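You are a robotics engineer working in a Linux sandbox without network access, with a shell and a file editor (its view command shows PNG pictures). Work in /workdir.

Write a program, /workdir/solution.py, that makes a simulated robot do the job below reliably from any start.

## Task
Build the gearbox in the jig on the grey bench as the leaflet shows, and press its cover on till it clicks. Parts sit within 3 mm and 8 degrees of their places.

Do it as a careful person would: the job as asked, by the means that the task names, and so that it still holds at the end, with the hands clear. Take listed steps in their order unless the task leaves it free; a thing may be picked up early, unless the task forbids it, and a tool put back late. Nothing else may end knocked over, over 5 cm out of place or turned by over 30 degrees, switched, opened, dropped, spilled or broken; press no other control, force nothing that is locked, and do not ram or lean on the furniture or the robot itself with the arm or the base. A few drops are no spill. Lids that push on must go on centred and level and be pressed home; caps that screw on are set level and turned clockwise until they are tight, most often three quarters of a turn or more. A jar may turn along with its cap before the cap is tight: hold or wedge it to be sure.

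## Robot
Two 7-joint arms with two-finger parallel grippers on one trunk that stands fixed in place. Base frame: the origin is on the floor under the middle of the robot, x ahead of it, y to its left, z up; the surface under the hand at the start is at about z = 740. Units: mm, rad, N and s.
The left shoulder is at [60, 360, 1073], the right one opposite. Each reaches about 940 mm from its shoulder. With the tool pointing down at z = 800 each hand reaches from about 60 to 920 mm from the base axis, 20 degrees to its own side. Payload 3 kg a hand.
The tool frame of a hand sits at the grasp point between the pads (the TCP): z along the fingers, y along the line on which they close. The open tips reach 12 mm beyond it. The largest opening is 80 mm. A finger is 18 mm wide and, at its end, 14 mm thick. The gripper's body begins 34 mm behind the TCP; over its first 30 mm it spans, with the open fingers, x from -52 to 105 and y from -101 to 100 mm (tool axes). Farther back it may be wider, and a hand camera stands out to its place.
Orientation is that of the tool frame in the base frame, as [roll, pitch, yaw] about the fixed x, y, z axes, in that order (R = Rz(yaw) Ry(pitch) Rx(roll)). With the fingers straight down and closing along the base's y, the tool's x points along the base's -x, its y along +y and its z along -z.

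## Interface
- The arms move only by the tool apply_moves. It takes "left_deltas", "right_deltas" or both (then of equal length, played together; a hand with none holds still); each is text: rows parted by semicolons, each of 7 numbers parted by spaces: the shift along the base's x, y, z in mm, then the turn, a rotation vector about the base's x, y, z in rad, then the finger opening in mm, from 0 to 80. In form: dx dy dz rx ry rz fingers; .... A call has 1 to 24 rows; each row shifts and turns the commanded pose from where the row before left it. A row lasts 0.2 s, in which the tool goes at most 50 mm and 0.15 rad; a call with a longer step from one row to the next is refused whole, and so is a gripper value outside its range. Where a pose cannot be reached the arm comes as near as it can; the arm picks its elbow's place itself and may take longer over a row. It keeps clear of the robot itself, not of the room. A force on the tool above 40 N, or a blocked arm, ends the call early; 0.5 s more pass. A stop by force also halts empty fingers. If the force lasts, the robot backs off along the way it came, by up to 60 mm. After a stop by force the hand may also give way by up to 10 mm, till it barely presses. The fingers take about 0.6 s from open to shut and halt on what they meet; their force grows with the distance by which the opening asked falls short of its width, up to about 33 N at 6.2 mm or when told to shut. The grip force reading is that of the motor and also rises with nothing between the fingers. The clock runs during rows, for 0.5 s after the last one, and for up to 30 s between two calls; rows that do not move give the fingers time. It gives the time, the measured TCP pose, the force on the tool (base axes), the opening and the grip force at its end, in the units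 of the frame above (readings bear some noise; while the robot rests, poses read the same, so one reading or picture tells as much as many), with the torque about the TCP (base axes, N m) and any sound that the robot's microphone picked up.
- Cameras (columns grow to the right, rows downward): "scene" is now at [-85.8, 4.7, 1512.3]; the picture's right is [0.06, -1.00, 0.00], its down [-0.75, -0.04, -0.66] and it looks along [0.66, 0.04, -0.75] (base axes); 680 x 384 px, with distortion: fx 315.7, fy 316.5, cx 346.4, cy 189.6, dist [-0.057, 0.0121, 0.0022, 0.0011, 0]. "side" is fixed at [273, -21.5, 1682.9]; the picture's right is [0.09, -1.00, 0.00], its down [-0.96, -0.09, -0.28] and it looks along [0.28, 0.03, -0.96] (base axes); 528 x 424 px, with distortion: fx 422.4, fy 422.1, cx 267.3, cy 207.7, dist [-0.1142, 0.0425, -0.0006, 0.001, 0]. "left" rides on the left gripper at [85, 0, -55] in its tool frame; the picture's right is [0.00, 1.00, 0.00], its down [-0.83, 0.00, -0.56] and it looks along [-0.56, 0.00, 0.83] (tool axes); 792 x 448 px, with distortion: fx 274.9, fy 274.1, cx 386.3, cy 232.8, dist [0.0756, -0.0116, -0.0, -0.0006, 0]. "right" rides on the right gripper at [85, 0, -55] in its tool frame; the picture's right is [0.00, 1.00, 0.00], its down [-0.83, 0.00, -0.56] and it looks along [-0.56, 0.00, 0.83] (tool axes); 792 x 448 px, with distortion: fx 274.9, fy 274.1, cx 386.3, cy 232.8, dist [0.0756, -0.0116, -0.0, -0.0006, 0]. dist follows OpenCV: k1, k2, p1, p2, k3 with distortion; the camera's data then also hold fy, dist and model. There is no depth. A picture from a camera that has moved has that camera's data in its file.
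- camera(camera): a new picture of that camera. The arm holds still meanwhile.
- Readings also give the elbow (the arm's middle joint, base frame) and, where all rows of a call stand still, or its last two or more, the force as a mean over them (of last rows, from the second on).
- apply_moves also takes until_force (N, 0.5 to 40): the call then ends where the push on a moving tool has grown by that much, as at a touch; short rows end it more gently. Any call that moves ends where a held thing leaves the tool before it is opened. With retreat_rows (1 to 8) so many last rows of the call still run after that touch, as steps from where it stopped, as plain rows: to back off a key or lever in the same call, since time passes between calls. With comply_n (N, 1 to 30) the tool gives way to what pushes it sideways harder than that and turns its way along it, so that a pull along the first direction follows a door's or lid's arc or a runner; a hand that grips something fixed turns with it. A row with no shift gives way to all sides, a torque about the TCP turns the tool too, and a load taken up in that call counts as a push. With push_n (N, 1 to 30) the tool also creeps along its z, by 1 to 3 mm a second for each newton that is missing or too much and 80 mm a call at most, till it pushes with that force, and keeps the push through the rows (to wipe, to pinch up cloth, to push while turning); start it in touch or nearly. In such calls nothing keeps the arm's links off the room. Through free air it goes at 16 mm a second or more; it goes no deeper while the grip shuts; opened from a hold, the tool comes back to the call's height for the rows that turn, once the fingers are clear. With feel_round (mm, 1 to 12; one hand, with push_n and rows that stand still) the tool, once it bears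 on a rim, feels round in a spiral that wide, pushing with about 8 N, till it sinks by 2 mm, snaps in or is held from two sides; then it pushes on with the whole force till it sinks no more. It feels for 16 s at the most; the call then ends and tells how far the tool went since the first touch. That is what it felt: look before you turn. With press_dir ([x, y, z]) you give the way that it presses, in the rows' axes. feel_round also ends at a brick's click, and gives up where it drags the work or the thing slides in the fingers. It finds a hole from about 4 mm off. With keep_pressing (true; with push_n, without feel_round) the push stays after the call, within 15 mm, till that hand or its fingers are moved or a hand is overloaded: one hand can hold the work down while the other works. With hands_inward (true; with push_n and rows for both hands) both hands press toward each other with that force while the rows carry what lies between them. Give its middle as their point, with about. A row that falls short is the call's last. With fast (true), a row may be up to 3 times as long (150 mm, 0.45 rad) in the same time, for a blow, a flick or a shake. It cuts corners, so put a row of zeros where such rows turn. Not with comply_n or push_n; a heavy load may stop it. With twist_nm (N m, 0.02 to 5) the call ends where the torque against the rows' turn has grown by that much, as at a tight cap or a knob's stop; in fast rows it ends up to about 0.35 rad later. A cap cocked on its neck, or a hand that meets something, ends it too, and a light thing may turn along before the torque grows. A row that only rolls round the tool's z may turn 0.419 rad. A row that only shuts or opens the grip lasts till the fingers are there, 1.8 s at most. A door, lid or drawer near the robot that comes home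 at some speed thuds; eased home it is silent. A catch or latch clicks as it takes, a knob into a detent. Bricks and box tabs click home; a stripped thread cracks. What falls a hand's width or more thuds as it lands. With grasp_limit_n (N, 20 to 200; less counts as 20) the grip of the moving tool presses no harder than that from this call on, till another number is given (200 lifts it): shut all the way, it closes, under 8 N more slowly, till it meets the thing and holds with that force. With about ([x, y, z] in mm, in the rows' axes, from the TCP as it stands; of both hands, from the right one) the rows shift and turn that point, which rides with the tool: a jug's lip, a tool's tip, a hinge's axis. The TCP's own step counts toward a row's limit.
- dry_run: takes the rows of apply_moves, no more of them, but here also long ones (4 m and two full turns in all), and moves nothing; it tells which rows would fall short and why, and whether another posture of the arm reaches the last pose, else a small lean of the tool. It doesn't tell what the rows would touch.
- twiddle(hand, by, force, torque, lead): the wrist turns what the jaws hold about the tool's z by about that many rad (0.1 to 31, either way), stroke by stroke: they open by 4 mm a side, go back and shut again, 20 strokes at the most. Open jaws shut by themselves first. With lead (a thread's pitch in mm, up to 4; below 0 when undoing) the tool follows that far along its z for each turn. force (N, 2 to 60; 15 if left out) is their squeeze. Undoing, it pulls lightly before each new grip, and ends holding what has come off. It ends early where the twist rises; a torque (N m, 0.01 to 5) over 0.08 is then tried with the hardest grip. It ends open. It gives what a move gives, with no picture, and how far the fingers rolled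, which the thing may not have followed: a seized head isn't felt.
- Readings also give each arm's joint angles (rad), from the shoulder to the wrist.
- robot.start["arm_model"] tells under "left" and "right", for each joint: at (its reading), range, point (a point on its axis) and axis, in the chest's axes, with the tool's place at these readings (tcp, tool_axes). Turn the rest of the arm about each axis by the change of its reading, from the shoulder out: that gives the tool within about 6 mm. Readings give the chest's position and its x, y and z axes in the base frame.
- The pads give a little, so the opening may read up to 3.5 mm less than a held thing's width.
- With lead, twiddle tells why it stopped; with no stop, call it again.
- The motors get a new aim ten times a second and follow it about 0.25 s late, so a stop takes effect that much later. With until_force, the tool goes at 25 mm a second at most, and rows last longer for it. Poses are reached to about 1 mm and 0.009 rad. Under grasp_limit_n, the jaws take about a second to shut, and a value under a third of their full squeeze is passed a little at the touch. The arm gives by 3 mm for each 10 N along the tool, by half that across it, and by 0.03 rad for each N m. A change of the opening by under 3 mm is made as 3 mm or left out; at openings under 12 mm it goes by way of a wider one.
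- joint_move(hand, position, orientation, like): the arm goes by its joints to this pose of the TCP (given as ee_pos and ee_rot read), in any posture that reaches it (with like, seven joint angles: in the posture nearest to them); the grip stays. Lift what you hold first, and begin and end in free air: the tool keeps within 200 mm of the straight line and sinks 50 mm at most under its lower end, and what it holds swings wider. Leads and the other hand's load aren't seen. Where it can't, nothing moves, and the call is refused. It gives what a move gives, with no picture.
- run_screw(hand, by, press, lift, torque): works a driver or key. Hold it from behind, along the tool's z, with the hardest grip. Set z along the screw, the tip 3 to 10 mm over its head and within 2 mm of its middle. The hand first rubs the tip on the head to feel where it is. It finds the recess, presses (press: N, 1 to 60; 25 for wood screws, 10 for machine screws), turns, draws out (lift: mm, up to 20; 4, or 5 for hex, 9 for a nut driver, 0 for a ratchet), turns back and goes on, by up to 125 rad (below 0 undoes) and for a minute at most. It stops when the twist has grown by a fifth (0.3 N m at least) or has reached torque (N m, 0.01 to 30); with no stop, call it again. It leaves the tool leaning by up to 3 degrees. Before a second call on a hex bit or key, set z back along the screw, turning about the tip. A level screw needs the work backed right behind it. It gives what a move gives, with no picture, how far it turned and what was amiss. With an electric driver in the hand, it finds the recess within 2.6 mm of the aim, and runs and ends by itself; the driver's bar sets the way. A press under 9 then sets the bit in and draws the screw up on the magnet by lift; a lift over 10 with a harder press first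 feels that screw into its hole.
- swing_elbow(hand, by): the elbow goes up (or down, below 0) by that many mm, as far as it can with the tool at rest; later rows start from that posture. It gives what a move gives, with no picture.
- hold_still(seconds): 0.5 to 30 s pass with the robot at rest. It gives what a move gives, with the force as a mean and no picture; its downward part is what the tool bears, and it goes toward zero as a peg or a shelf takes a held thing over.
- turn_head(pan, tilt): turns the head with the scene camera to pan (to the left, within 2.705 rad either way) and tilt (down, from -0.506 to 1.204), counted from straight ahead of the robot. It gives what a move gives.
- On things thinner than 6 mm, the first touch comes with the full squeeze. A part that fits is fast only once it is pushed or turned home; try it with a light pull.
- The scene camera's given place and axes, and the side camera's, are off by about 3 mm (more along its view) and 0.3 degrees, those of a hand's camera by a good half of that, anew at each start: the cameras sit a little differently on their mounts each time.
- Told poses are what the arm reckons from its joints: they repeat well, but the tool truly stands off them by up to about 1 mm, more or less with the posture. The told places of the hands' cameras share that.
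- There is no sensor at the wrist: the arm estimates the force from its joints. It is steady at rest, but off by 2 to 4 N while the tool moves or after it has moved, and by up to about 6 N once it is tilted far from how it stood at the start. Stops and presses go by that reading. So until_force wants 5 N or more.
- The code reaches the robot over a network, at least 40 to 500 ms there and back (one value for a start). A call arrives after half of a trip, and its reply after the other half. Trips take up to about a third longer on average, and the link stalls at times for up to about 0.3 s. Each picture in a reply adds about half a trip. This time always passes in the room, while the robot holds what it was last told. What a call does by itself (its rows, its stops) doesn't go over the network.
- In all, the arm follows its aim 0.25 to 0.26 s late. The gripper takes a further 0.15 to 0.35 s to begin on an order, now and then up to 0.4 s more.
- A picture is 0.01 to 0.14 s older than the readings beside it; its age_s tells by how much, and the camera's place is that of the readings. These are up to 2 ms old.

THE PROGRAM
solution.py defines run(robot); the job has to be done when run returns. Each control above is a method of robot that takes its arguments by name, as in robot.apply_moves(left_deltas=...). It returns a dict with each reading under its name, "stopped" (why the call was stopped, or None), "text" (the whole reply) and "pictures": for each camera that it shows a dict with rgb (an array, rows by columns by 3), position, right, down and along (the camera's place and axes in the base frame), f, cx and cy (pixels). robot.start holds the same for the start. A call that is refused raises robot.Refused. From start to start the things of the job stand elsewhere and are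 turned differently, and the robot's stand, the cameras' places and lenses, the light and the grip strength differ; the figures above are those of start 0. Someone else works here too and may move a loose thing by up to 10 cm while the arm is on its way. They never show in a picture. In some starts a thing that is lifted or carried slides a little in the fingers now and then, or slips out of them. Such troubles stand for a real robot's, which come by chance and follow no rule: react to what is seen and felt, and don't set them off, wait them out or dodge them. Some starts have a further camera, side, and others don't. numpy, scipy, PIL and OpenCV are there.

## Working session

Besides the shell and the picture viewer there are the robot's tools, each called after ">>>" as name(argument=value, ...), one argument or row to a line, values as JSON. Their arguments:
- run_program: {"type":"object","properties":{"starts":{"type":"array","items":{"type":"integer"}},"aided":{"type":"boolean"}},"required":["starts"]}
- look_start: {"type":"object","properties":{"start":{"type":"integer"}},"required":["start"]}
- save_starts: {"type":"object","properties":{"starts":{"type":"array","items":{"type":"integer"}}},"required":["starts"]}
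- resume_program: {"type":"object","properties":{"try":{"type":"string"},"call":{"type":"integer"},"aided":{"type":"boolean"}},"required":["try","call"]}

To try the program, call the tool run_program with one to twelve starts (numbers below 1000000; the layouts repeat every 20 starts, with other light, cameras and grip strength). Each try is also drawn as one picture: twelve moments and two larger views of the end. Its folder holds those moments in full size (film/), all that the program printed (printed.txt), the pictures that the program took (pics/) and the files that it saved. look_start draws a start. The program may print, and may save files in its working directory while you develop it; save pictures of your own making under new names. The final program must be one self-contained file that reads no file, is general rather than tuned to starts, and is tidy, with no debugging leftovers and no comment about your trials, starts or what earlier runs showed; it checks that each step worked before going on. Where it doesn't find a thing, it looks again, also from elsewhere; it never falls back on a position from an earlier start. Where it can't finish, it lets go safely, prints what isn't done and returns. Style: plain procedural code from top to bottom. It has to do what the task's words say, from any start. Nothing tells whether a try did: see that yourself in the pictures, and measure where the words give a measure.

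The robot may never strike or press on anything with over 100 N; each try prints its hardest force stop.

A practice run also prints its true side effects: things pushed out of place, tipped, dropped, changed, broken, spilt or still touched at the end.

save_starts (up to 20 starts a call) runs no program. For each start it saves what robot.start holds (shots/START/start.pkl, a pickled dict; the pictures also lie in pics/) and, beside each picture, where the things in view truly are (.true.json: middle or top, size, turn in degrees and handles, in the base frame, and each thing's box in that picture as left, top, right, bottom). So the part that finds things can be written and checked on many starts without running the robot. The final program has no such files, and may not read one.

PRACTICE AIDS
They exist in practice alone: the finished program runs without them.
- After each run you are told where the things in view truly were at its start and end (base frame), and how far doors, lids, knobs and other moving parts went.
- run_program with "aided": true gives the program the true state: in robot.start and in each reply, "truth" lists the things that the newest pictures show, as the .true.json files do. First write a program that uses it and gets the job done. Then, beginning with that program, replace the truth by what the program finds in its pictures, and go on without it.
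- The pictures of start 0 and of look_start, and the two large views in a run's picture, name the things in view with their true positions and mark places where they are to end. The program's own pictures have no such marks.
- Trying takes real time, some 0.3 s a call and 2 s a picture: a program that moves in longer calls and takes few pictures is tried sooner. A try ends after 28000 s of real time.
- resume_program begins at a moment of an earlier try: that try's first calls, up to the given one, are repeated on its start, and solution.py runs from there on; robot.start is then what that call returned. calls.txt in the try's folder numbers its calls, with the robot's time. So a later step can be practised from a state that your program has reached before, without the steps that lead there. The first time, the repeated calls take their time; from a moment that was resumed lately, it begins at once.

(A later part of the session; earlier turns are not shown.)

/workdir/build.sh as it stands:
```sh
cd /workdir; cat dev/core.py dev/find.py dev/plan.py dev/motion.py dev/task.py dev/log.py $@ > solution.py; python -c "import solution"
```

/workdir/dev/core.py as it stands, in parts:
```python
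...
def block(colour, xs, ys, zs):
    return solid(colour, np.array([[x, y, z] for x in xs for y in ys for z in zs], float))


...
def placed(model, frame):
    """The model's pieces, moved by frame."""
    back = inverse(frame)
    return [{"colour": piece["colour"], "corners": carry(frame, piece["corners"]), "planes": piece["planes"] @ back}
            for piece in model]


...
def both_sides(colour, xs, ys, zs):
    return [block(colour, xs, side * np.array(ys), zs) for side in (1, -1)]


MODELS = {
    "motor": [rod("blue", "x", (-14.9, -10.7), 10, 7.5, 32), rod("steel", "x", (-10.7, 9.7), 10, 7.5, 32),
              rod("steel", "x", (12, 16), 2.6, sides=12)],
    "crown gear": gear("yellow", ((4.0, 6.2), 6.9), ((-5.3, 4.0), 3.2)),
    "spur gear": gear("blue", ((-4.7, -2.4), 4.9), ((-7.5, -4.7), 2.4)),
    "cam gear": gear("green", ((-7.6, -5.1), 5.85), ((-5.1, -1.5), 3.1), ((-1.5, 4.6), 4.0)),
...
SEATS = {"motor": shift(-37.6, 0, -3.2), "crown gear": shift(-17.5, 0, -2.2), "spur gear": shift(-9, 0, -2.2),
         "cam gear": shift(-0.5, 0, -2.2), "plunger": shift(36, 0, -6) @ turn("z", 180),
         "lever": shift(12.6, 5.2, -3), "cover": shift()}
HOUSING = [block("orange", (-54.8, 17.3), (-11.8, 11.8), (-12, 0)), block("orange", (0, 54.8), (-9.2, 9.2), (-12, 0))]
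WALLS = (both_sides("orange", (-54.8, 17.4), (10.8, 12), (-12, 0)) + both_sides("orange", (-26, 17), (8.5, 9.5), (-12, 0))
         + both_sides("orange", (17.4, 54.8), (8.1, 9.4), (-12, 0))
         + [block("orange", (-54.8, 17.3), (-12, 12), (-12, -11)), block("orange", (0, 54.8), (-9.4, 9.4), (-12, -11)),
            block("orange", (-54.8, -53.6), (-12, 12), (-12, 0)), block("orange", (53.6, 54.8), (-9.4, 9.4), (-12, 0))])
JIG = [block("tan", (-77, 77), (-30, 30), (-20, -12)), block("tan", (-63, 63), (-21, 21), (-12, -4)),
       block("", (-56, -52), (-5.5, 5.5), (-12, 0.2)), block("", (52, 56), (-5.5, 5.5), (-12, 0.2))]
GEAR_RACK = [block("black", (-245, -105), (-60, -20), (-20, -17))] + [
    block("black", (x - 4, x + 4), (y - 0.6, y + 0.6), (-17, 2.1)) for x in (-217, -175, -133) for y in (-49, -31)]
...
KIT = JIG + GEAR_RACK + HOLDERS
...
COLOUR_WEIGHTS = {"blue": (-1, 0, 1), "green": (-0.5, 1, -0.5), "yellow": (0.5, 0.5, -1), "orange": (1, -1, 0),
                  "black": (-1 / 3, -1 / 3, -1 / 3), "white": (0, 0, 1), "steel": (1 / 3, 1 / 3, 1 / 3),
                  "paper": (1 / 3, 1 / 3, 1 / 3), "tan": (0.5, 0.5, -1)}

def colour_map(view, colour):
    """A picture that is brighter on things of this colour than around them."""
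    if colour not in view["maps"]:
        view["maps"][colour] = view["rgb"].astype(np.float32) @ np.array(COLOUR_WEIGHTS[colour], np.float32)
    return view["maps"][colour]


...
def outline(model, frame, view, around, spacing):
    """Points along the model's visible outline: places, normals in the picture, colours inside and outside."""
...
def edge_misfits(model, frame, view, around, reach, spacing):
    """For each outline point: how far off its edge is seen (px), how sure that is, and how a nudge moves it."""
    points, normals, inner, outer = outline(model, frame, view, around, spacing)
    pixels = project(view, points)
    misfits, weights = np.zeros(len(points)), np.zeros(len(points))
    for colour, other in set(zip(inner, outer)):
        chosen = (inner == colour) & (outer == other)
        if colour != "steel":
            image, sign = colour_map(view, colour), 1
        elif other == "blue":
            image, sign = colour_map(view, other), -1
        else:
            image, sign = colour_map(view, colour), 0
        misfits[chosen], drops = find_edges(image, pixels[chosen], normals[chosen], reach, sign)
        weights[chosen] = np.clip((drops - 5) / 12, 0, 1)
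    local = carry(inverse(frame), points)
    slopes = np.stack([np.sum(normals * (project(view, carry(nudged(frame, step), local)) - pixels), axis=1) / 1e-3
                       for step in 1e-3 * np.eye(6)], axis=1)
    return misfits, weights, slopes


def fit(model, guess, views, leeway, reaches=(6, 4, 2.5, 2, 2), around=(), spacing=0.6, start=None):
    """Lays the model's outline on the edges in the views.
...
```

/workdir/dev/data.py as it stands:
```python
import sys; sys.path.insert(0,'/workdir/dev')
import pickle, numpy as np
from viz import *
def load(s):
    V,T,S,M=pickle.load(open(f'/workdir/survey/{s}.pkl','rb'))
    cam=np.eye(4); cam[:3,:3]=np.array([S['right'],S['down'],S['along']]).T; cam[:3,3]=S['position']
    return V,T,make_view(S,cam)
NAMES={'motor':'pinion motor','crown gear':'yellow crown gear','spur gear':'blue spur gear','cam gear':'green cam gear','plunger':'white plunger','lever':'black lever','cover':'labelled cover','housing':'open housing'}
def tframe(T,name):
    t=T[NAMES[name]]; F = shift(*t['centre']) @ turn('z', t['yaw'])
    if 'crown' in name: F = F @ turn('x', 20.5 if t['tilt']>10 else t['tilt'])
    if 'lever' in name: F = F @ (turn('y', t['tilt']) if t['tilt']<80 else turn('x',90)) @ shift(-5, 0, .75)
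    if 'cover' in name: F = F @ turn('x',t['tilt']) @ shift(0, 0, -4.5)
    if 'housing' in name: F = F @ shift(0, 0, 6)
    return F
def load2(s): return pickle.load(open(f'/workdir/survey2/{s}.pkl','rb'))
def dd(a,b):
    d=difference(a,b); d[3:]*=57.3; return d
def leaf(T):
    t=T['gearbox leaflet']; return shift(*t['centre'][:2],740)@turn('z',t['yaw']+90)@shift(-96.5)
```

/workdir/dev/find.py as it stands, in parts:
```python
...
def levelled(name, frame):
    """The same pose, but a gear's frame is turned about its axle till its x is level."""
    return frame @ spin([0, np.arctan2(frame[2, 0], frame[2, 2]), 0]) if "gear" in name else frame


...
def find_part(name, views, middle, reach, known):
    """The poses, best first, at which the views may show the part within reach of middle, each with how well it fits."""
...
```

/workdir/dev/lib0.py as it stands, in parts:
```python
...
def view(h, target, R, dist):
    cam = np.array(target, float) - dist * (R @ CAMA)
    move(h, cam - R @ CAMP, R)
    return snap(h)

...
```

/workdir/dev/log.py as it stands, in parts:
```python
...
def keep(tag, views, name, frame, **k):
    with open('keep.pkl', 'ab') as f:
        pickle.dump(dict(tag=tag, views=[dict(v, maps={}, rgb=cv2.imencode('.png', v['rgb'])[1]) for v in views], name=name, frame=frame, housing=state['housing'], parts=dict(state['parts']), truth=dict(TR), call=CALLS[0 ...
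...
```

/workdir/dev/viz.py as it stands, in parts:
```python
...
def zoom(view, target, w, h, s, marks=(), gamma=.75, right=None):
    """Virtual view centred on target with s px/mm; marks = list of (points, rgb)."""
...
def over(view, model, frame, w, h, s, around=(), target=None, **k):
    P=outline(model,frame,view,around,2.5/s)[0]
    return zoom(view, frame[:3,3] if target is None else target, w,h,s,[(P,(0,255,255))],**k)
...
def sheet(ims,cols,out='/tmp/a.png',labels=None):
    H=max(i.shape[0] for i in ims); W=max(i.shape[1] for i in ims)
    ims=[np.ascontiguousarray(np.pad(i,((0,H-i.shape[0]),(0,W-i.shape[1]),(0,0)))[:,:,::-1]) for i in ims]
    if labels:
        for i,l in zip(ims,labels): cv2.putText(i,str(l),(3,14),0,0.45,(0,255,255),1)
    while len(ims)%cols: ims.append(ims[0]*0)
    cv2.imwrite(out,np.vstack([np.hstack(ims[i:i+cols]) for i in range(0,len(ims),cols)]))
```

```bash
cd /workdir; cut -c1-260 runs/021_start0/log.txt; echo; cut -c1-260 runs/021_start14/log.txt
```

```text
   7   11 .. calibrate ['left'] 0.9166667
  13   18 .. calibrate ['right'] 0.9404762
  39   48 leaflet [array([ -75.8, -871. ,  -32.4, -453.2]), array([   0.4, -210.3,    1.9,  209.7])]
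  39   48 ready {'cover': 'T[ 1.4  1.1 -2.1] y-69 t0', 'lever': 'T[ 0.3 -0.4  0.7] y8 t25', 'plunger': 'T[ 0.4  0.  -0.2] y90 t0', 'cam gear': 'T[-1.8  0.5 -0.2] y-90 t0', 'spur gear': 'T[-1.3  0.4 -1.1] y-90 t0', 'crown gear': 'T[-1.3  1.6 -2.6] y-7 t22', 'mo
  56  103 look motor left ['0.67', '0.63'] at [470.1 147.3 746.8] moved [-0.9  0.9  1.3  0.  -0.5 -0. ] T[-0.7 -0.5  1.2] y16 t0 H [614.7 -20.2 760.2]
  58  103 plan motor left seat c0.8 (20, 26) take [468.1 146.7 757.2] y16 p0 r0 put [614.9  19.5 773.2] y-90 p0 r0
  61  110    hand [ 0.6  0.  -0.3 -0.3 -1.   0.4] 0.76 gap 26.4 T[-0.7 -0.5  1.2] y16 t0
  77  128    hand [ 0.7  0.  -0.   0.5 -0.3  0. ] 0.95 gap 18.9 T[-0.5 -0.   1.2] y16 t1
  80  134    hand [-0.9 -0.1  2.5  0.3 -5.8 -0.2] 0.74 gap 18.9 T[0.2 0.9 0.9] y-90 t1
  93  151 look motor left ['0.87', '0.80'] SEAT [ 0.1 -0.2  0.3  0.  -0.1 -1. ] T[ 0.4 -0.3 -1.2] y-90 t0 H [614.8 -19.6 761.2]
 102  163 look crown gear left ['0.93', '0.89'] at [730.7  85.4 744.9] moved [-0.8 -0.1 -2.8  1.4  0.9  2.6] T[-0.7  0.6  0.1] y-7 t22 H [614.8 -19.6 761.2]
 104  163 plan crown gear left seat c0.8 (2.2, 8.2) take [729.2  84.7 761.7] y-7 p-11 r20 put [619.9  -4.1 778.3] y-89 p0 r0
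 107  172    hand [-1.4 -0.3  0.7 -0.2  0.7 -0.7] 0.94 gap 7.2 T[-0.7  0.6  0.1] y-7 t22
 115  180    hand [ 0.3  0.2  1.3  1.   0.1 -0.5] 0.94 gap 1.2 T[0.3 0.1 1.6] y-7 t23
 118  186    hand [-0.1  0.1  0.  -0.3 -0.  -0.2] 0.05 gap 1.3 T[0.2 0.3 1.2] y-89 t12
 139  211 look crown gear left ['0.34', '0.33'] SEAT [ 0.1 -0.7  1.5 -5.5  0.4 -2.2] T[-0.1  0.6 -0.6] y-93 t24 H [614.7 -20.9 760.4]
 139  211 .. look_at ['crown gear', 'left'] False
 169  255 look crown gear right ['0.84', '0.80'] SEAT [ 0.8 -1.2  1.9 -8.5  0.2  0.4] T[ 0.1  0.5 -0.3] y-93 t24 H [615.  -20.2 759.7]
 169  255 .. search ['crown gear'] True
 170  255 .. in_reach ['left'] False
 171  255 .. in_reach ['left'] False
 180  270 look crown gear right ['0.88', '0.82'] SEAT [ 0.3 -1.3  1.9 -9.6  0.1  2.1] T[ 0.2  0.  -0.3] y-93 t24 H [615.  -20.2 759.7]
 182  270 plan crown gear right seat c2.2 (2.2, 8.2) take [621.6  -4.8 774.2] y91 p0 r9 put [620.2  -4.7 776.8] y89 p0 r0
 185  278    hand [ 0.8 -0.3  1.2 -1.  -0.4  1. ] 0.98 gap 8.2 T[ 0.2  0.  -0.3] y-93 t24
 195  290    hand [ 0.4  0.  -0.1 -0.   0.   0. ] 0.87 gap 1.2 T[ 0.3 -0.3  0.7] y-93 t24
 198  293    hand [ 0.9  0.  -0.4  0.1  0.  -0. ] 0.83 gap 1.2 T[ 0.4 -0.4 -0.3] y-90 t23
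 212  311 look crown gear right ['0.85', '0.81'] SEAT [ 0.5  0.3  0.3 -0.7  0.2  1. ] T[ 0.   0.4 -0.2] y-90 t22 H [614.6 -20.4 760.1]
 214  311 .. in_reach ['left'] False
 223  325 look spur gear right ['0.98', '0.94'] at [574.7 197.4 760. ] moved [-0.8 -1.6 -1.2  0.2 -0.  -1.1] T[ 0.3 -0.4  0. ] y-90 t0 H [614.6 -20.4 760.1]
 225  325 plan spur gear right seat c5.8 (2.3, 8.3) take [571.  195.3 775.1] y90 p0 r0 put [611.1 -13.3 777.6] y89 p0 r0
 228  333    hand [ 0.6  0.1  0.5 -0.2  0.7  0.2] 0.98 gap 7.8 T[ 0.3 -0.4  0. ] y-90 t0
 234  340    hand [ 0.  0.  0. -0.  0. -0.] 0.00 gap 1.0 T[-0.3 -0.4  0. ] y-91 t0
 237  344    hand [ 0.  0.  0. -0.  0. -0.] 0.00 gap 1.0 T[-0.1 -0.7  0.4] y-91 t0
 254  365 look spur gear right ['0.91', '0.85'] SEAT [-0.7 -0.1  0.2  2.2  0.1 -0.5] T[ 0.4 -0.2  0.1] y-90 t46 H [614.6 -20.5 759.9]
 263  377 look cam gear right ['0.90', '0.87'] at [574.6 113.3 759.7] moved [-0.8 -2.2 -0.3 -2.1 -0.  -0.5] T[ 0.4 -0.3  0.3] y-90 t0 H [614.6 -20.5 759.9]
 265  377 plan cam gear right seat c3.6 (12.2, 18.2) take [572.9 111.3 774.5] y89 p0 r0 put [613.1 -22.  775.9] y89 p0 r0
 268  387    hand [ 1.   0.1  1.   0.   0.  -0.2] 0.91 gap 18.6 T[ 0.4 -0.3  0.3] y-90 t0
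 272  392    hand [ 0.8 -0.1  0.7 -0.3  0.2 -0.3] 0.70 gap 11.6 T[ 0.6 -0.3  0.2] y-90 t0
 275  397    hand [ 0.1 -0.2  0.2 -0.3 -0.2 -0.1] 0.70 gap 11.6 T[0.1 0.2 0.6] y-90 t2
 286  411 look cam gear right ['0.93', '0.89'] SEAT [-0.6 -0.5 -0.2  1.   0.   0. ] T[ 0.8 -0.5  0.1] y-90 t22 H [614.7 -20.7 760.2]
 295  424 look plunger right ['1.00', '0.95'] at [ 574.6 -159.6  756.5] moved [ 0.4 -0.  -0.7  1.5  1.4 -1.4] T[ 0.4 -0.4  0.5] y90 t0 H [614.7 -20.7 760.2]
 297  424 plan plunger right seat c0.8 (7.5, 13.5) take [ 574.6 -157.6  768.4] y90 p0 r0 put [614.7 -54.7 773.5] y89 p0 r0
 300  433    hand [-2.5  0.   2.7 -0.1  2.5  0.1] 0.97 gap 13.3 T[ 0.4 -0.4  0.5] y90 t0
 300  433 .. take ['plunger'] None
 301  433 .. in_reach ['left'] False
 311  443 look plunger right ['0.95', '0.91'] at [ 574.8 -159.5  756.6] moved [ 0.1 -0.1  0.   2.6  0.2 -0.3] T[ 0.2 -0.5  0.4] y90 t0 H [614.7 -20.7 760.2]
 313  443 plan plunger right seat c2.3 (7.5, 13.5) take [ 575.3 -157.4  768.4] y89 p0 r2 put [614.7 -54.7 773.5] y89 p0 r0
 316  452    hand [-2.1  0.2  2.  -0.3  1.8  0.6] 0.81 gap 13.8 T[ 0.2 -0.5  0.4] y90 t0
 324  460    hand [-1.7 -0.1  1.1 -0.   1.5 -0.1] 0.84 gap 6.5 T[ 0.6 -0.6  0.3] y90 t0
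 327  464    hand [-2.  -0.   2.6 -0.1 -4.3 -0.1] 0.96 gap 6.5 T[ 0.1 -0.4 -0.1] y90 t2
 341  482 look plunger right ['1.00', '0.95'] SEAT [-0.4  0.3  0.3  1.5  0.1 -0.4] T[ 0.6  0.1 -0.5] y90 t0 H [614.8 -20.7 760.2]
 350  498 look lever right ['0.95', '0.90', '0.52'] at [ 554.7 -255.8  749. ] moved [-0.6  0.4 -0.5  2.1 -2.4 -0.6] T[ 0.9 -0.7  0.7] y8 t25 H [614.8 -20.7 760.2]
 352  498 plan lever right seat c6.8 (6.4, 12.4) take [ 558.9 -255.8  759.9] y-173 p-11 r-2 put [620.  -32.8 773.2] y89 p11 r0
 355  520    hand [-1.1 -0.5 -1.3 -1.3 -0.1  0.4] 1.00 gap 12.7 T[ 0.9 -0.7  0.7] y8 t25
 362  529    hand [-0.5  0.  -0.5  1.6 -1.8  0.6] 0.96 gap 5.4 T[ 1.  -0.3  0.6] y8 t24
 365  535    hand [-0.3  0.1 -0.   1.7 -1.   0.5] 0.85 gap 5.4 T[ 0.4 -0.1  1.2] y-89 t2
 366  535 !! apply_moves {'until_force': 8} stopped in row 2 (right hand): the force on the tool changed by as much as was asked; the commanded pose now lies on the row's line, as far along as the tool got None
 375  549 look lever right ['0.51', '0.61'] SEAT [  0.6   0.2   0.3 -74.6  -8.  162.4] T[ 0.2 -7.2  4.3] y-89 t0 H [615.  -20.3 759.8]
 375  549 NO PLAN lever
 377  572 end 453

   7   10 .. calibrate ['left'] 0.96428573
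  13   18 .. calibrate ['right'] 0.9464286
  39   46 leaflet [array([-110. , -739.6,  -23.5, -328.6]), array([  -3.2, -209.9,   -3. ,  210.1])]
  39   46 ready {'cover': 'T[ 1.2 -0.2 -2. ] y-90 t0', 'lever': 'T[ 0.1 -0.1  0.5] y118 t25', 'plunger': 'T[-0.2 -0.1  0.2] y90 t0', 'cam gear': 'T[0.1 0.2 0.4] y-90 t0', 'spur gear': 'T[ 0.3  0.2 -0.6] y-90 t0', 'crown gear': 'T[ 0.  -0.  -0.7] y128 t3', 'mot
  56  100 look motor left ['0.80', '0.75'] at [514.8  96.2 747.3] moved [ 0.4  0.1  0.  -0.   0.4  0.6] T[-0.4  1.   0.7] y-17 t0 H [615.  -19.8 760.3]
  58  100 plan motor left seat c0.8 (20, 26) take [513.   96.7 757.7] y-16 p0 r0 put [615.1  19.8 773.5] y-90 p0 r0
  61  106    hand [ 1.   0.2 -0.7  0.2 -0.4 -0.2] 0.88 gap 25.9 T[-0.4  1.   0.7] y-17 t0
  81  127    hand [ 1.8 -0.5 -1.1 -0.5 -0.2 -2.3] 0.72 gap 19.0 T[-0.3 -0.2  0.7] y-17 t0
  84  133    hand [ 1.5 -0.  -0.8 -0.1 -0.6 -0.4] 0.91 gap 19.0 T[ 0.5  0.8 -0. ] y-90 t0
  99  151 look motor left ['0.84', '0.77'] SEAT [-0.1 -0.2  0.8 -0.   1.1 -0.5] T[ 0.2 -0.8 -1.2] y-90 t0 H [615.  -19.4 760.6]
 101  151 .. in_reach ['right'] False
 111  168 look crown gear left ['0.91', '0.87'] at [ 547.9 -153.   747. ] moved [0.  0.1 0.4 0.  0.  0.2] T[ 0.1  0.  -1. ] y128 t3 H [615.  -19.4 760.6]
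 113  168 plan crown gear left seat c5.1 (2.2, 8.2) take [ 543.2 -154.1  763.3] y128 p0 r2 put [620.2  -3.9 777.8] y-90 p0 r0
 116  177    hand [-1.2  0.   1.   0.2  0.3 -0.6] 0.97 gap 8.5 T[ 0.1  0.  -1. ] y128 t3
 126  188    hand [-1.5 -0.   1.4 -2.3  0.  -0.5] 0.95 gap 1.3 T[-0.1 -0.4  0.1] y128 t2
 130  196    hand [-0.1  0.1  0.1 -0.2  0.  -0.2] 0.04 gap 1.3 T[-0.5  0.4  0. ] y-91 t1
 143  212 look crown gear left ['0.56', '0.57'] SEAT [  0.7  -0.9  -8.4 -56.3  -4.6   8.4] T[1.  0.3 8.5] y-90 t22 H [615.  -20.  760.1]
 143  212 NO PLAN crown gear
 145  226 end 201
```

```bash
cd /workdir; cat >> dev/data.py <<'E'
def kept(run):
    out=[]
    with open(f'/workdir/runs/{run}/keep.pkl','rb') as f:
        while True:
            try: k=pickle.load(f)
            except EOFError: break
            for v in k['views']: v['rgb']=cv2.imdecode(v['rgb'],1)
            k['run']=run; out.append(k)
    return out
def known_of(k):
    p=placed(KIT+WALLS,k['housing'])
    for n,f in k['parts'].items():
        if n!=k['name']: p+=placed(MODELS[n],f)
    return p
E
cat > /tmp/k.py <<'E'
import sys; sys.path.insert(0,'/workdir/dev')
from data import *
ims=[];lab=[]
for a in sys.argv[1:]:
    run,calls=a.split(':'); K=kept(run)
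    for c in calls.split(','):
        seat=c.endswith('s'); c=int(c.rstrip('s'))
        for k in K:
            if k['call']==c:
                n=k['name']; F=k['housing']@SEATS[n] if seat else k['frame']; e=140 if n=='cover' else 50
                for v in k['views']:
                    ims.append(over(v,MODELS[n],F,e,e*.8,300/e,around=known_of(k),right=v['camera'][:3,0])); lab.append(f'{c} {n}')
sheet(ims,5 if len(ims)%3 else 3 if len(ims)<10 else 6,labels=lab)
E
OMP_NUM_THREADS=1 python /tmp/k.py 021_start0:139,169,375s,115,118,234,237,365,80 021_start14:143s
```

```text
(no output)
```

View /tmp/a.png

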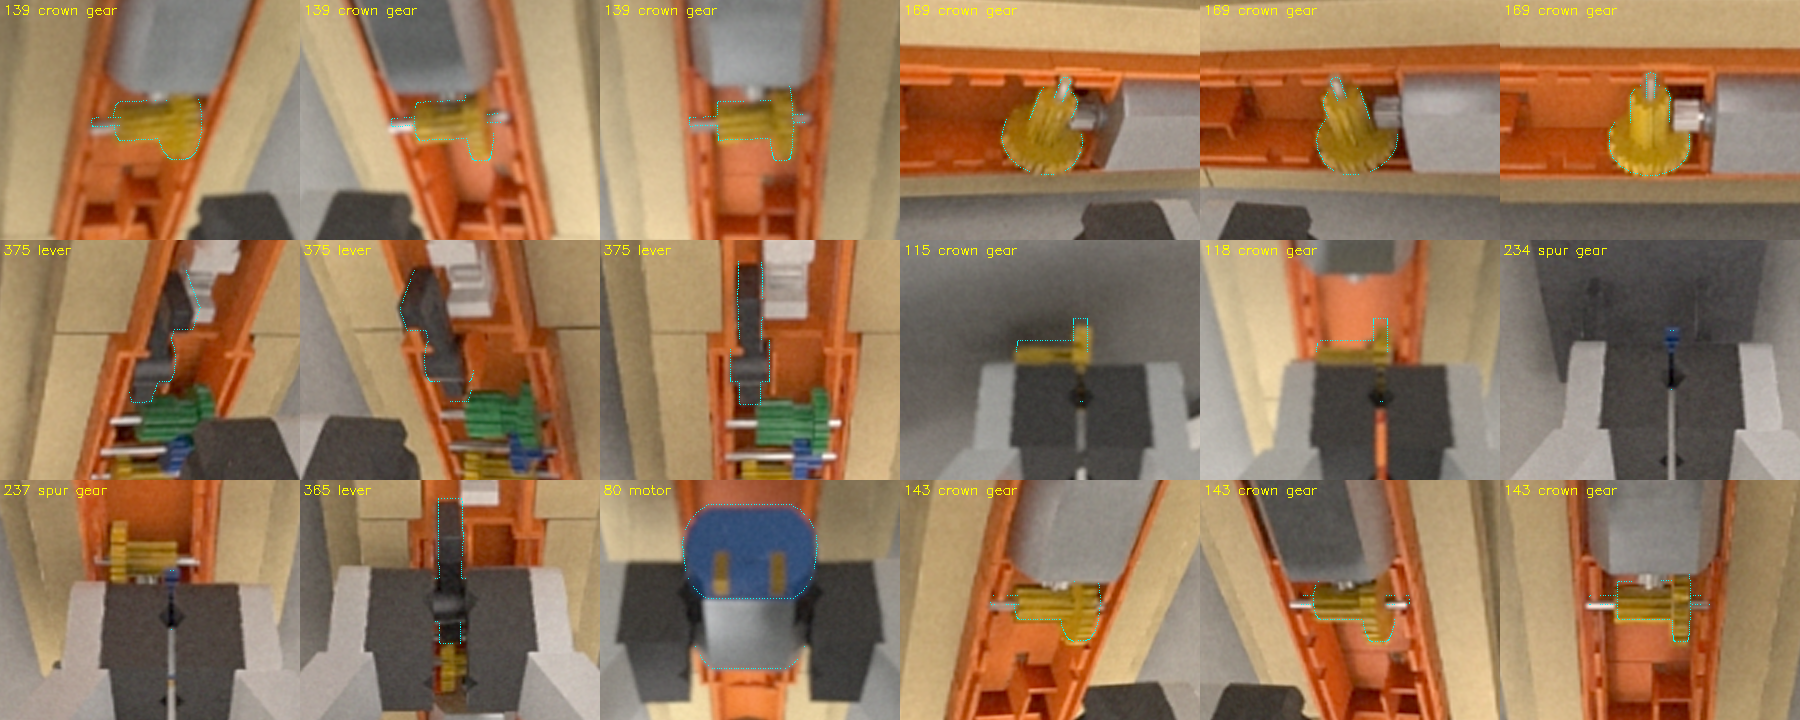

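```bash
cd /workdir; python - <<'E'
s=open('dev/core.py').read()
old=s[s.index('JIG = '):s.index('GEAR_RACK = ')]
s=s.replace(old,'''JIG = ([block("tan", (-77, 77), (-30, 30), (-20, -12))]
       + both_sides("tan", (-63, 18), (12.5, 21), (-12, -4)) + both_sides("tan", (18, 63), (10, 21), (-12, -4))
       + [block("tan", end * np.array((55.5, 63)), (-21, 21), (-12, -4)) for end in (1, -1)]
       + [block("", end * np.array((52, 56)), (-5.5, 5.5), (-12, 0.2)) for end in (1, -1)])
''')
s=s.replace('''"tan": (0.5, 0.5, -1)}''','''"tan": (0.5, 0.5, -1), "not orange": (-0.4, 0.75, 0.75)}''')
s=s.replace('''        if colour != "steel":
            image, sign = colour_map(view, colour), 1
''','''        if other == "orange" and colour != "tan":
            image, sign = colour_map(view, "not orange"), 1
        elif colour != "steel":
            image, sign = colour_map(view, colour), 1
''')
open('dev/core.py','w').write(s)
E
cat > /tmp/k2.py <<'E'
import sys; sys.path.insert(0,'/workdir/dev')
from data import *
exec(open('/workdir/dev/find.py').read())
np.set_printoptions(precision=1)
for run in sys.argv[1:]:
    for k in kept(run):
        n=k['name']; H=k['housing']; S=H@SEATS[n]
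        if k['tag']=='look' and np.linalg.norm(k['guess'][:3,3]-S[:3,3])<6:
            known=known_of(k)
            F,s=fit(MODELS[n],S,k['views'],(2,2,2,4,4,4),around=known,spacing=.4)
            r=find_part(n,k['views'],S[:2,3],(55,55),known)
            ar=placed(JIG,H)+sum([placed(MODELS[m],f) for m,f in k['parts'].items()],[])
            H2,s2=fit(HOUSING,H,k['views'],(3,3,3,.05,.05,1),around=ar,spacing=1)
            print(run,k['call'],n,'%.2f'%s,dd(S,levelled(n,F)),[('%.2f'%b,dd(S,a)) for a,b in r[:1]],'H',H2[:3,3],'%.2f'%s2)
E
OMP_NUM_THREADS=1 python /tmp/k2.py 021_start0 021_start14
```

```text
021_start0 93 motor 0.88 [ 0.9  0.1 -0.5  0.5 -0.1 -0.2] [('0.88', array([ 0.9,  0.1, -0.6,  0.1, -0. , -0.3]))] H [614.8 -19.6 761.2] 0.75
021_start0 139 crown gear 0.58 [  0.3  -0.8   2.  -12.2   0.6  -3.2] [('0.49', array([ -3.4,  -4.7,  -3.1,   1.9,  33.9, 171.9]))] H [614.7 -20.8 760.4] 0.82
021_start0 169 crown gear 0.90 [ 0.8 -1.5  2.  -7.6  0.2  0.3] [('0.91', array([ 0.8, -1.5,  2.1, -8. ,  0.2,  0.4]))] H [614.9 -20.2 759.7] 0.97
021_start0 180 crown gear 0.86 [ 0.4 -1.4  1.7 -9.7  0.1  1.8] [('0.87', array([ 0.4, -1.4,  1.7, -9.9,  0.1,  2. ]))] H [614.7 -20.3 759.6] 0.81
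021_start0 212 crown gear 0.81 [ 0.7  0.3  0.3 -1.2  0.2  0.9] [('0.81', array([ 0.7,  0.3,  0.3, -1.1,  0.2,  1. ]))] H [614.6 -20.5 760.1] 0.78
021_start0 254 spur gear 0.81 [-0.5 -0.1  0.4  2.2  0.1 -0.6] [('0.86', array([-0.9, -0.2,  0.1, -1.7,  0.1,  2. ]))] H [614.6 -20.5 759.9] 0.79
021_start0 286 cam gear 0.77 [-0.4 -0.6  0.2 -0.3  0.   0.9] [('0.79', array([-0.4, -0.6,  0.1, -0.4,  0. ,  1. ]))] H [614.7 -20.6 760.2] 0.89
021_start0 341 plunger 0.90 [-0.3  0.3  0.2  0.3 -0.  -0.4] [('0.90', array([-0.3,  0.3,  0.2,  0.4, -0. , -0.4]))] H [614.8 -20.7 760.2] 0.95
021_start0 375 lever 0.38 [-0.9  0.3  0.6 -2.2 -0.8 -0.9] [('0.48', array([  -3.3,    0.6,    0.9, -177.5,    6.7,   -7.9]))] H [615.  -20.5 759.8] 0.82
021_start14 99 motor 0.95 [ 1.1  0.4 -0.3  0.4  0.3  0. ] [('0.96', array([ 1.1,  0.4, -0.3,  0.3,  0.2,  0. ]))] H [615.  -19.5 760.6] 0.93
021_start14 143 crown gear 0.59 [ 0.5 -0.3  0.6 -0.6 -0.  -0.6] [('0.93', array([  0.8,  -0.2, -11.5, -40.8,  60.3, -98.4]))] H [615.  -20.  760.1] 0.88
```

```bash
cd /workdir; cat > /tmp/k3.py <<'E'
import sys; sys.path.insert(0,'/workdir/dev')
from data import *
ims=[]
for run,c in (('021_start0',375),('021_start14',143)):
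    k=[k for k in kept(run) if k['call']==c][0]; n=k['name']; S=k['housing']@SEATS[n]; known=known_of(k)
    F,s=fit(MODELS[n],S,k['views'],(2,2,2,4,4,4),around=known,spacing=.4)
    for v in k['views']:
        P,N,I,O=outline(MODELS[n],F,v,known,.15); m,w,_=edge_misfits(MODELS[n],F,v,known,2,.15)
        good=(w>.5)&(abs(m)<1)
        print(n,[(a,b,int(((I==a)&(O==b)).sum()),round(float(good[(I==a)&(O==b)].mean()),2)) for a,b in set(zip(I,O))])
        ims.append(zoom(v,F[:3,3]+[0,-3*(n=='lever'),0],36,34,15,[(P[good],(0,255,255)),(P[~good&(w>.5)],(255,0,255)),(P[w<=.5],(255,255,255))],right=v['camera'][:3,0]))
sheet(ims,3)
E
OMP_NUM_THREADS=1 python /tmp/k3.py
```

```text
lever [(np.str_('black'), np.str_('orange'), 177, 0.59), (np.str_('black'), np.str_('green'), 36, 0.06), (np.str_('black'), np.str_('white'), 78, 0.5)]
lever [(np.str_('black'), np.str_('orange'), 344, 0.48), (np.str_('black'), np.str_('green'), 3, 0.0), (np.str_('black'), np.str_('tan'), 39, 0.95)]
lever [(np.str_('black'), np.str_('orange'), 487, 0.25), (np.str_('black'), np.str_('green'), 19, 0.79)]
crown gear [(np.str_('steel'), np.str_('orange'), 31, 1.0), (np.str_('yellow'), np.str_('orange'), 292, 0.39), (np.str_('steel'), np.str_('yellow'), 13, 0.92), (np.str_('yellow'), np.str_('steel'), 2, 0.0)]
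crown gear [(np.str_('steel'), np.str_('orange'), 65, 0.98), (np.str_('yellow'), np.str_('orange'), 294, 0.48), (np.str_('steel'), np.str_('yellow'), 22, 0.68), (np.str_('yellow'), np.str_('steel'), 11, 0.73)]
crown gear [(np.str_('steel'), np.str_('orange'), 96, 0.75), (np.str_('yellow'), np.str_('orange'), 330, 0.7), (np.str_('yellow'), np.str_('steel'), 33, 0.73)]
```

View /tmp/a.png

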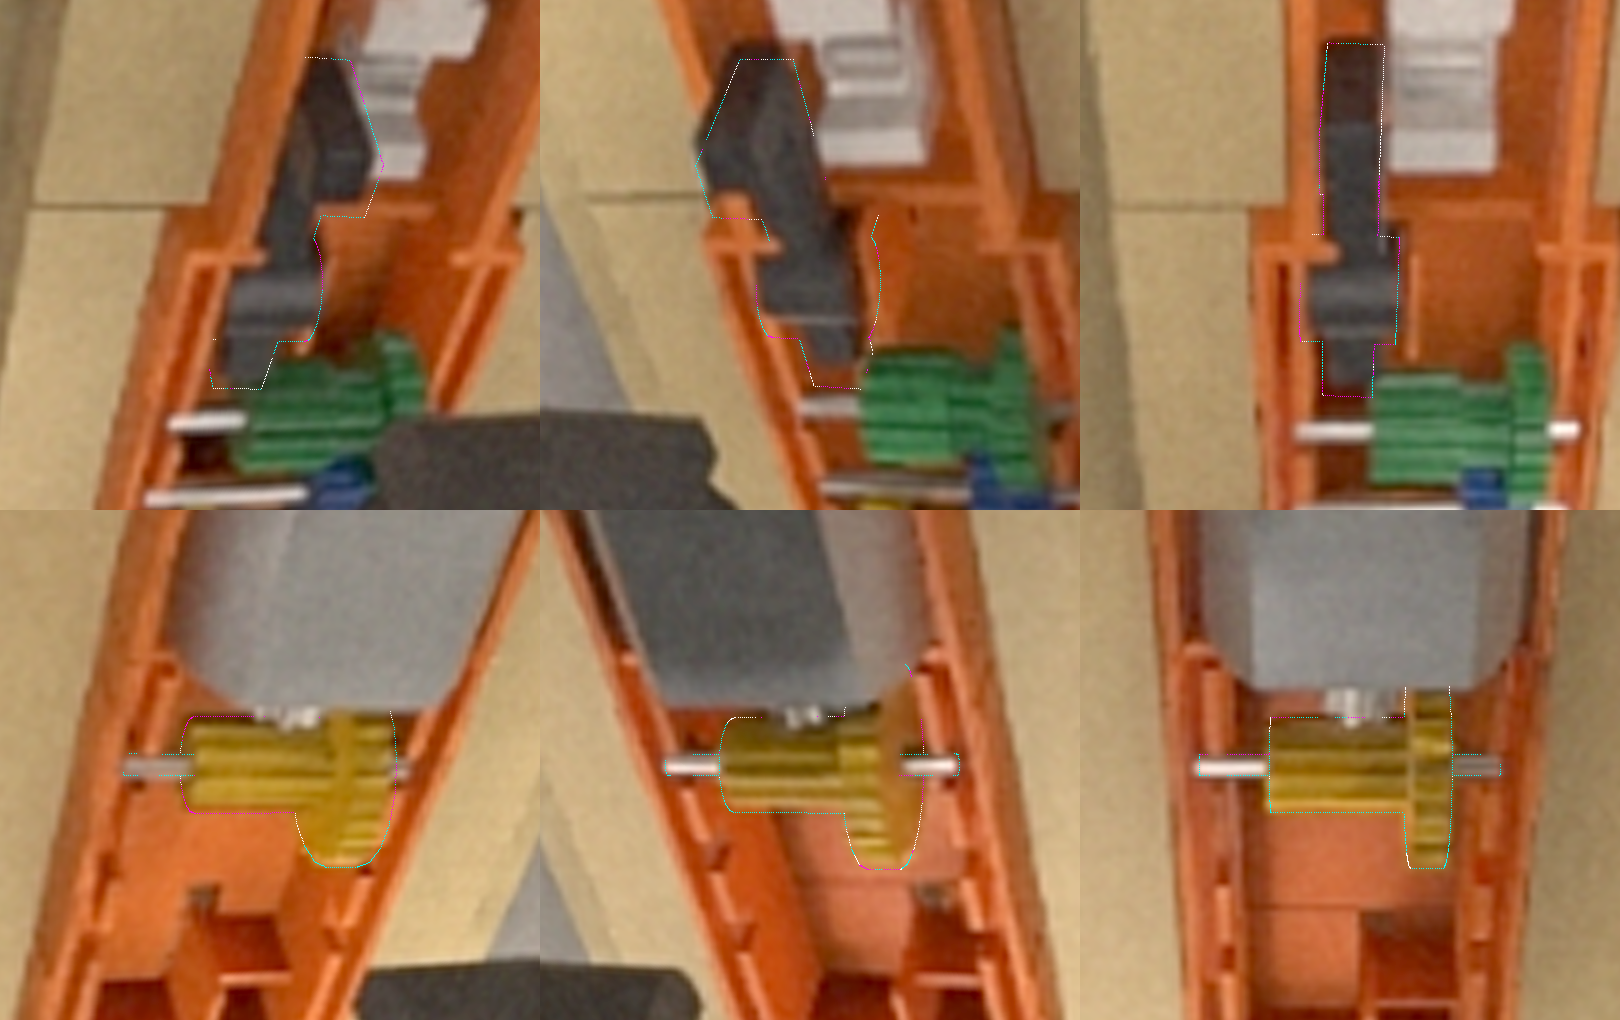

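```bash
cd /workdir; python - <<'E'
s=open('dev/core.py').read()
s=s.replace('''"tan": (0.5, 0.5, -1), "not orange": (-0.4, 0.75, 0.75)}''','''"tan": (0.5, 0.5, -1)}''')
s=s.replace('''        view["maps"][colour] = view["rgb"].astype(np.float32) @ np.array(COLOUR_WEIGHTS[colour], np.float32)
''','''        rgb = view["rgb"].astype(np.float32)
        view["maps"][colour] = rgb @ np.array(COLOUR_WEIGHTS[colour], np.float32)
        if colour == "orange":
            view["maps"][colour] *= 300 / (rgb[..., 0] + rgb[..., 1] + 30)
''')
old=s[s.index('        if other == "orange" and'):s.index('        misfits[chosen], drops')]
s=s.replace(old,'''        if other == "orange" or (colour == "steel" and other == "blue"):
            image, sign = colour_map(view, other), -1
        else:
            image, sign = colour_map(view, colour), int(colour != "steel")
''')
open('dev/core.py','w').write(s)
E
OMP_NUM_THREADS=1 python /tmp/k2.py 021_start0 021_start14;  OMP_NUM_THREADS=1 python /tmp/k3.py
```

```text
021_start0 93 motor 0.84 [ 0.7  0.1 -0.3  0.5 -0.  -0.2] [('0.86', array([ 0.7,  0.1, -0.3,  0.1,  0.1, -0.3]))] H [615.  -19.9 760.4] 0.73
021_start0 139 crown gear 0.71 [  0.1  -0.9   2.1 -11.9   0.6  -3. ] [('0.89', array([  1.7,  -3.3, -14.1,  17.8,  11.7,  65.6]))] H [614.7 -20.8 759.7] 0.74
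021_start0 169 crown gear 0.90 [ 0.8 -1.5  2.1 -7.1  0.2  0.1] [('0.92', array([ 0.8, -1.5,  2.1, -7.2,  0.2,  0.2]))] H [614.2 -20.2 759.5] 0.81
021_start0 180 crown gear 0.80 [  0.5  -1.4   1.8 -10.1   0.1   2.1] [('0.82', array([  0.5,  -1.4,   1.8, -10.3,   0. ,   2.2]))] H [614.9 -20.5 759. ] 0.68
021_start0 212 crown gear 0.78 [ 0.9  0.3  0.6 -2.4  0.1  1.6] [('0.77', array([ 0.9,  0.3,  0.6, -2. ,  0.2,  1.4]))] H [614.9 -20.5 759.6] 0.76
021_start0 254 spur gear 0.85 [-1.  -0.2 -0.1  0.5  0.1 -0.1] [('0.88', array([-1. , -0.1,  0. ,  0.6,  0.1, -0.2]))] H [614.6 -20.6 759.4] 0.45
021_start0 286 cam gear 0.82 [-0.6 -0.6  0.  -0.3  0.   0.9] [('0.83', array([-0.8, -0.7, -0.2, -3.3, -0.1,  3.4]))] H [614.9 -20.9 759.7] 0.66
021_start0 341 plunger 0.85 [-0.4  0.3  0.5  0.8 -0.1 -0.4] [('0.84', array([-0.6,  0.3,  0.6,  5.3, -0.5, -0.3]))] H [614.7 -20.8 759.6] 0.61
021_start0 375 lever 0.50 [-1.1  0.4 -0.3  1.6 -1.4  0.7] [('0.50', array([  -0.7,    0.4,    0.3, -177.2,    2.9,  -21.9]))] H [615.1 -20.8 759.3] 0.66
021_start14 99 motor 0.92 [ 0.8  0.3 -0.   0.2  0.4 -0.1] [('0.93', array([ 0.9,  0.3, -0.1,  0.3,  0.1, -0.1]))] H [615.3 -19.9 759.7] 0.74
021_start14 143 crown gear 0.76 [ 0.5 -0.4  0.6 -2.1 -0.  -1.3] [('0.95', array([ -0.4,   0.3, -10.8, -52.1,  62.7, -84.9]))] H [615.  -19.6 759.8] 0.51
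lever [(np.str_('black'), np.str_('white'), 74, 1.0), (np.str_('black'), np.str_('green'), 27, 0.0), (np.str_('black'), np.str_('orange'), 176, 0.5)]
lever [(np.str_('black'), np.str_('tan'), 34, 0.76), (np.str_('black'), np.str_('green'), 6, 0.0), (np.str_('black'), np.str_('orange'), 345, 0.57)]
lever [(np.str_('black'), np.str_('green'), 11, 0.91), (np.str_('black'), np.str_('orange'), 462, 0.38)]
crown gear [(np.str_('yellow'), np.str_('steel'), 3, 0.0), (np.str_('steel'), np.str_('yellow'), 14, 0.86), (np.str_('steel'), np.str_('orange'), 34, 1.0), (np.str_('yellow'), np.str_('orange'), 290, 0.62)]
crown gear [(np.str_('yellow'), np.str_('steel'), 12, 0.75), (np.str_('steel'), np.str_('yellow'), 19, 0.0), (np.str_('steel'), np.str_('orange'), 73, 1.0), (np.str_('yellow'), np.str_('orange'), 321, 0.7)]
crown gear [(np.str_('yellow'), np.str_('steel'), 34, 0.74), (np.str_('steel'), np.str_('yellow'), 1, 0.0), (np.str_('steel'), np.str_('orange'), 87, 1.0), (np.str_('yellow'), np.str_('orange'), 332, 0.81)]
```

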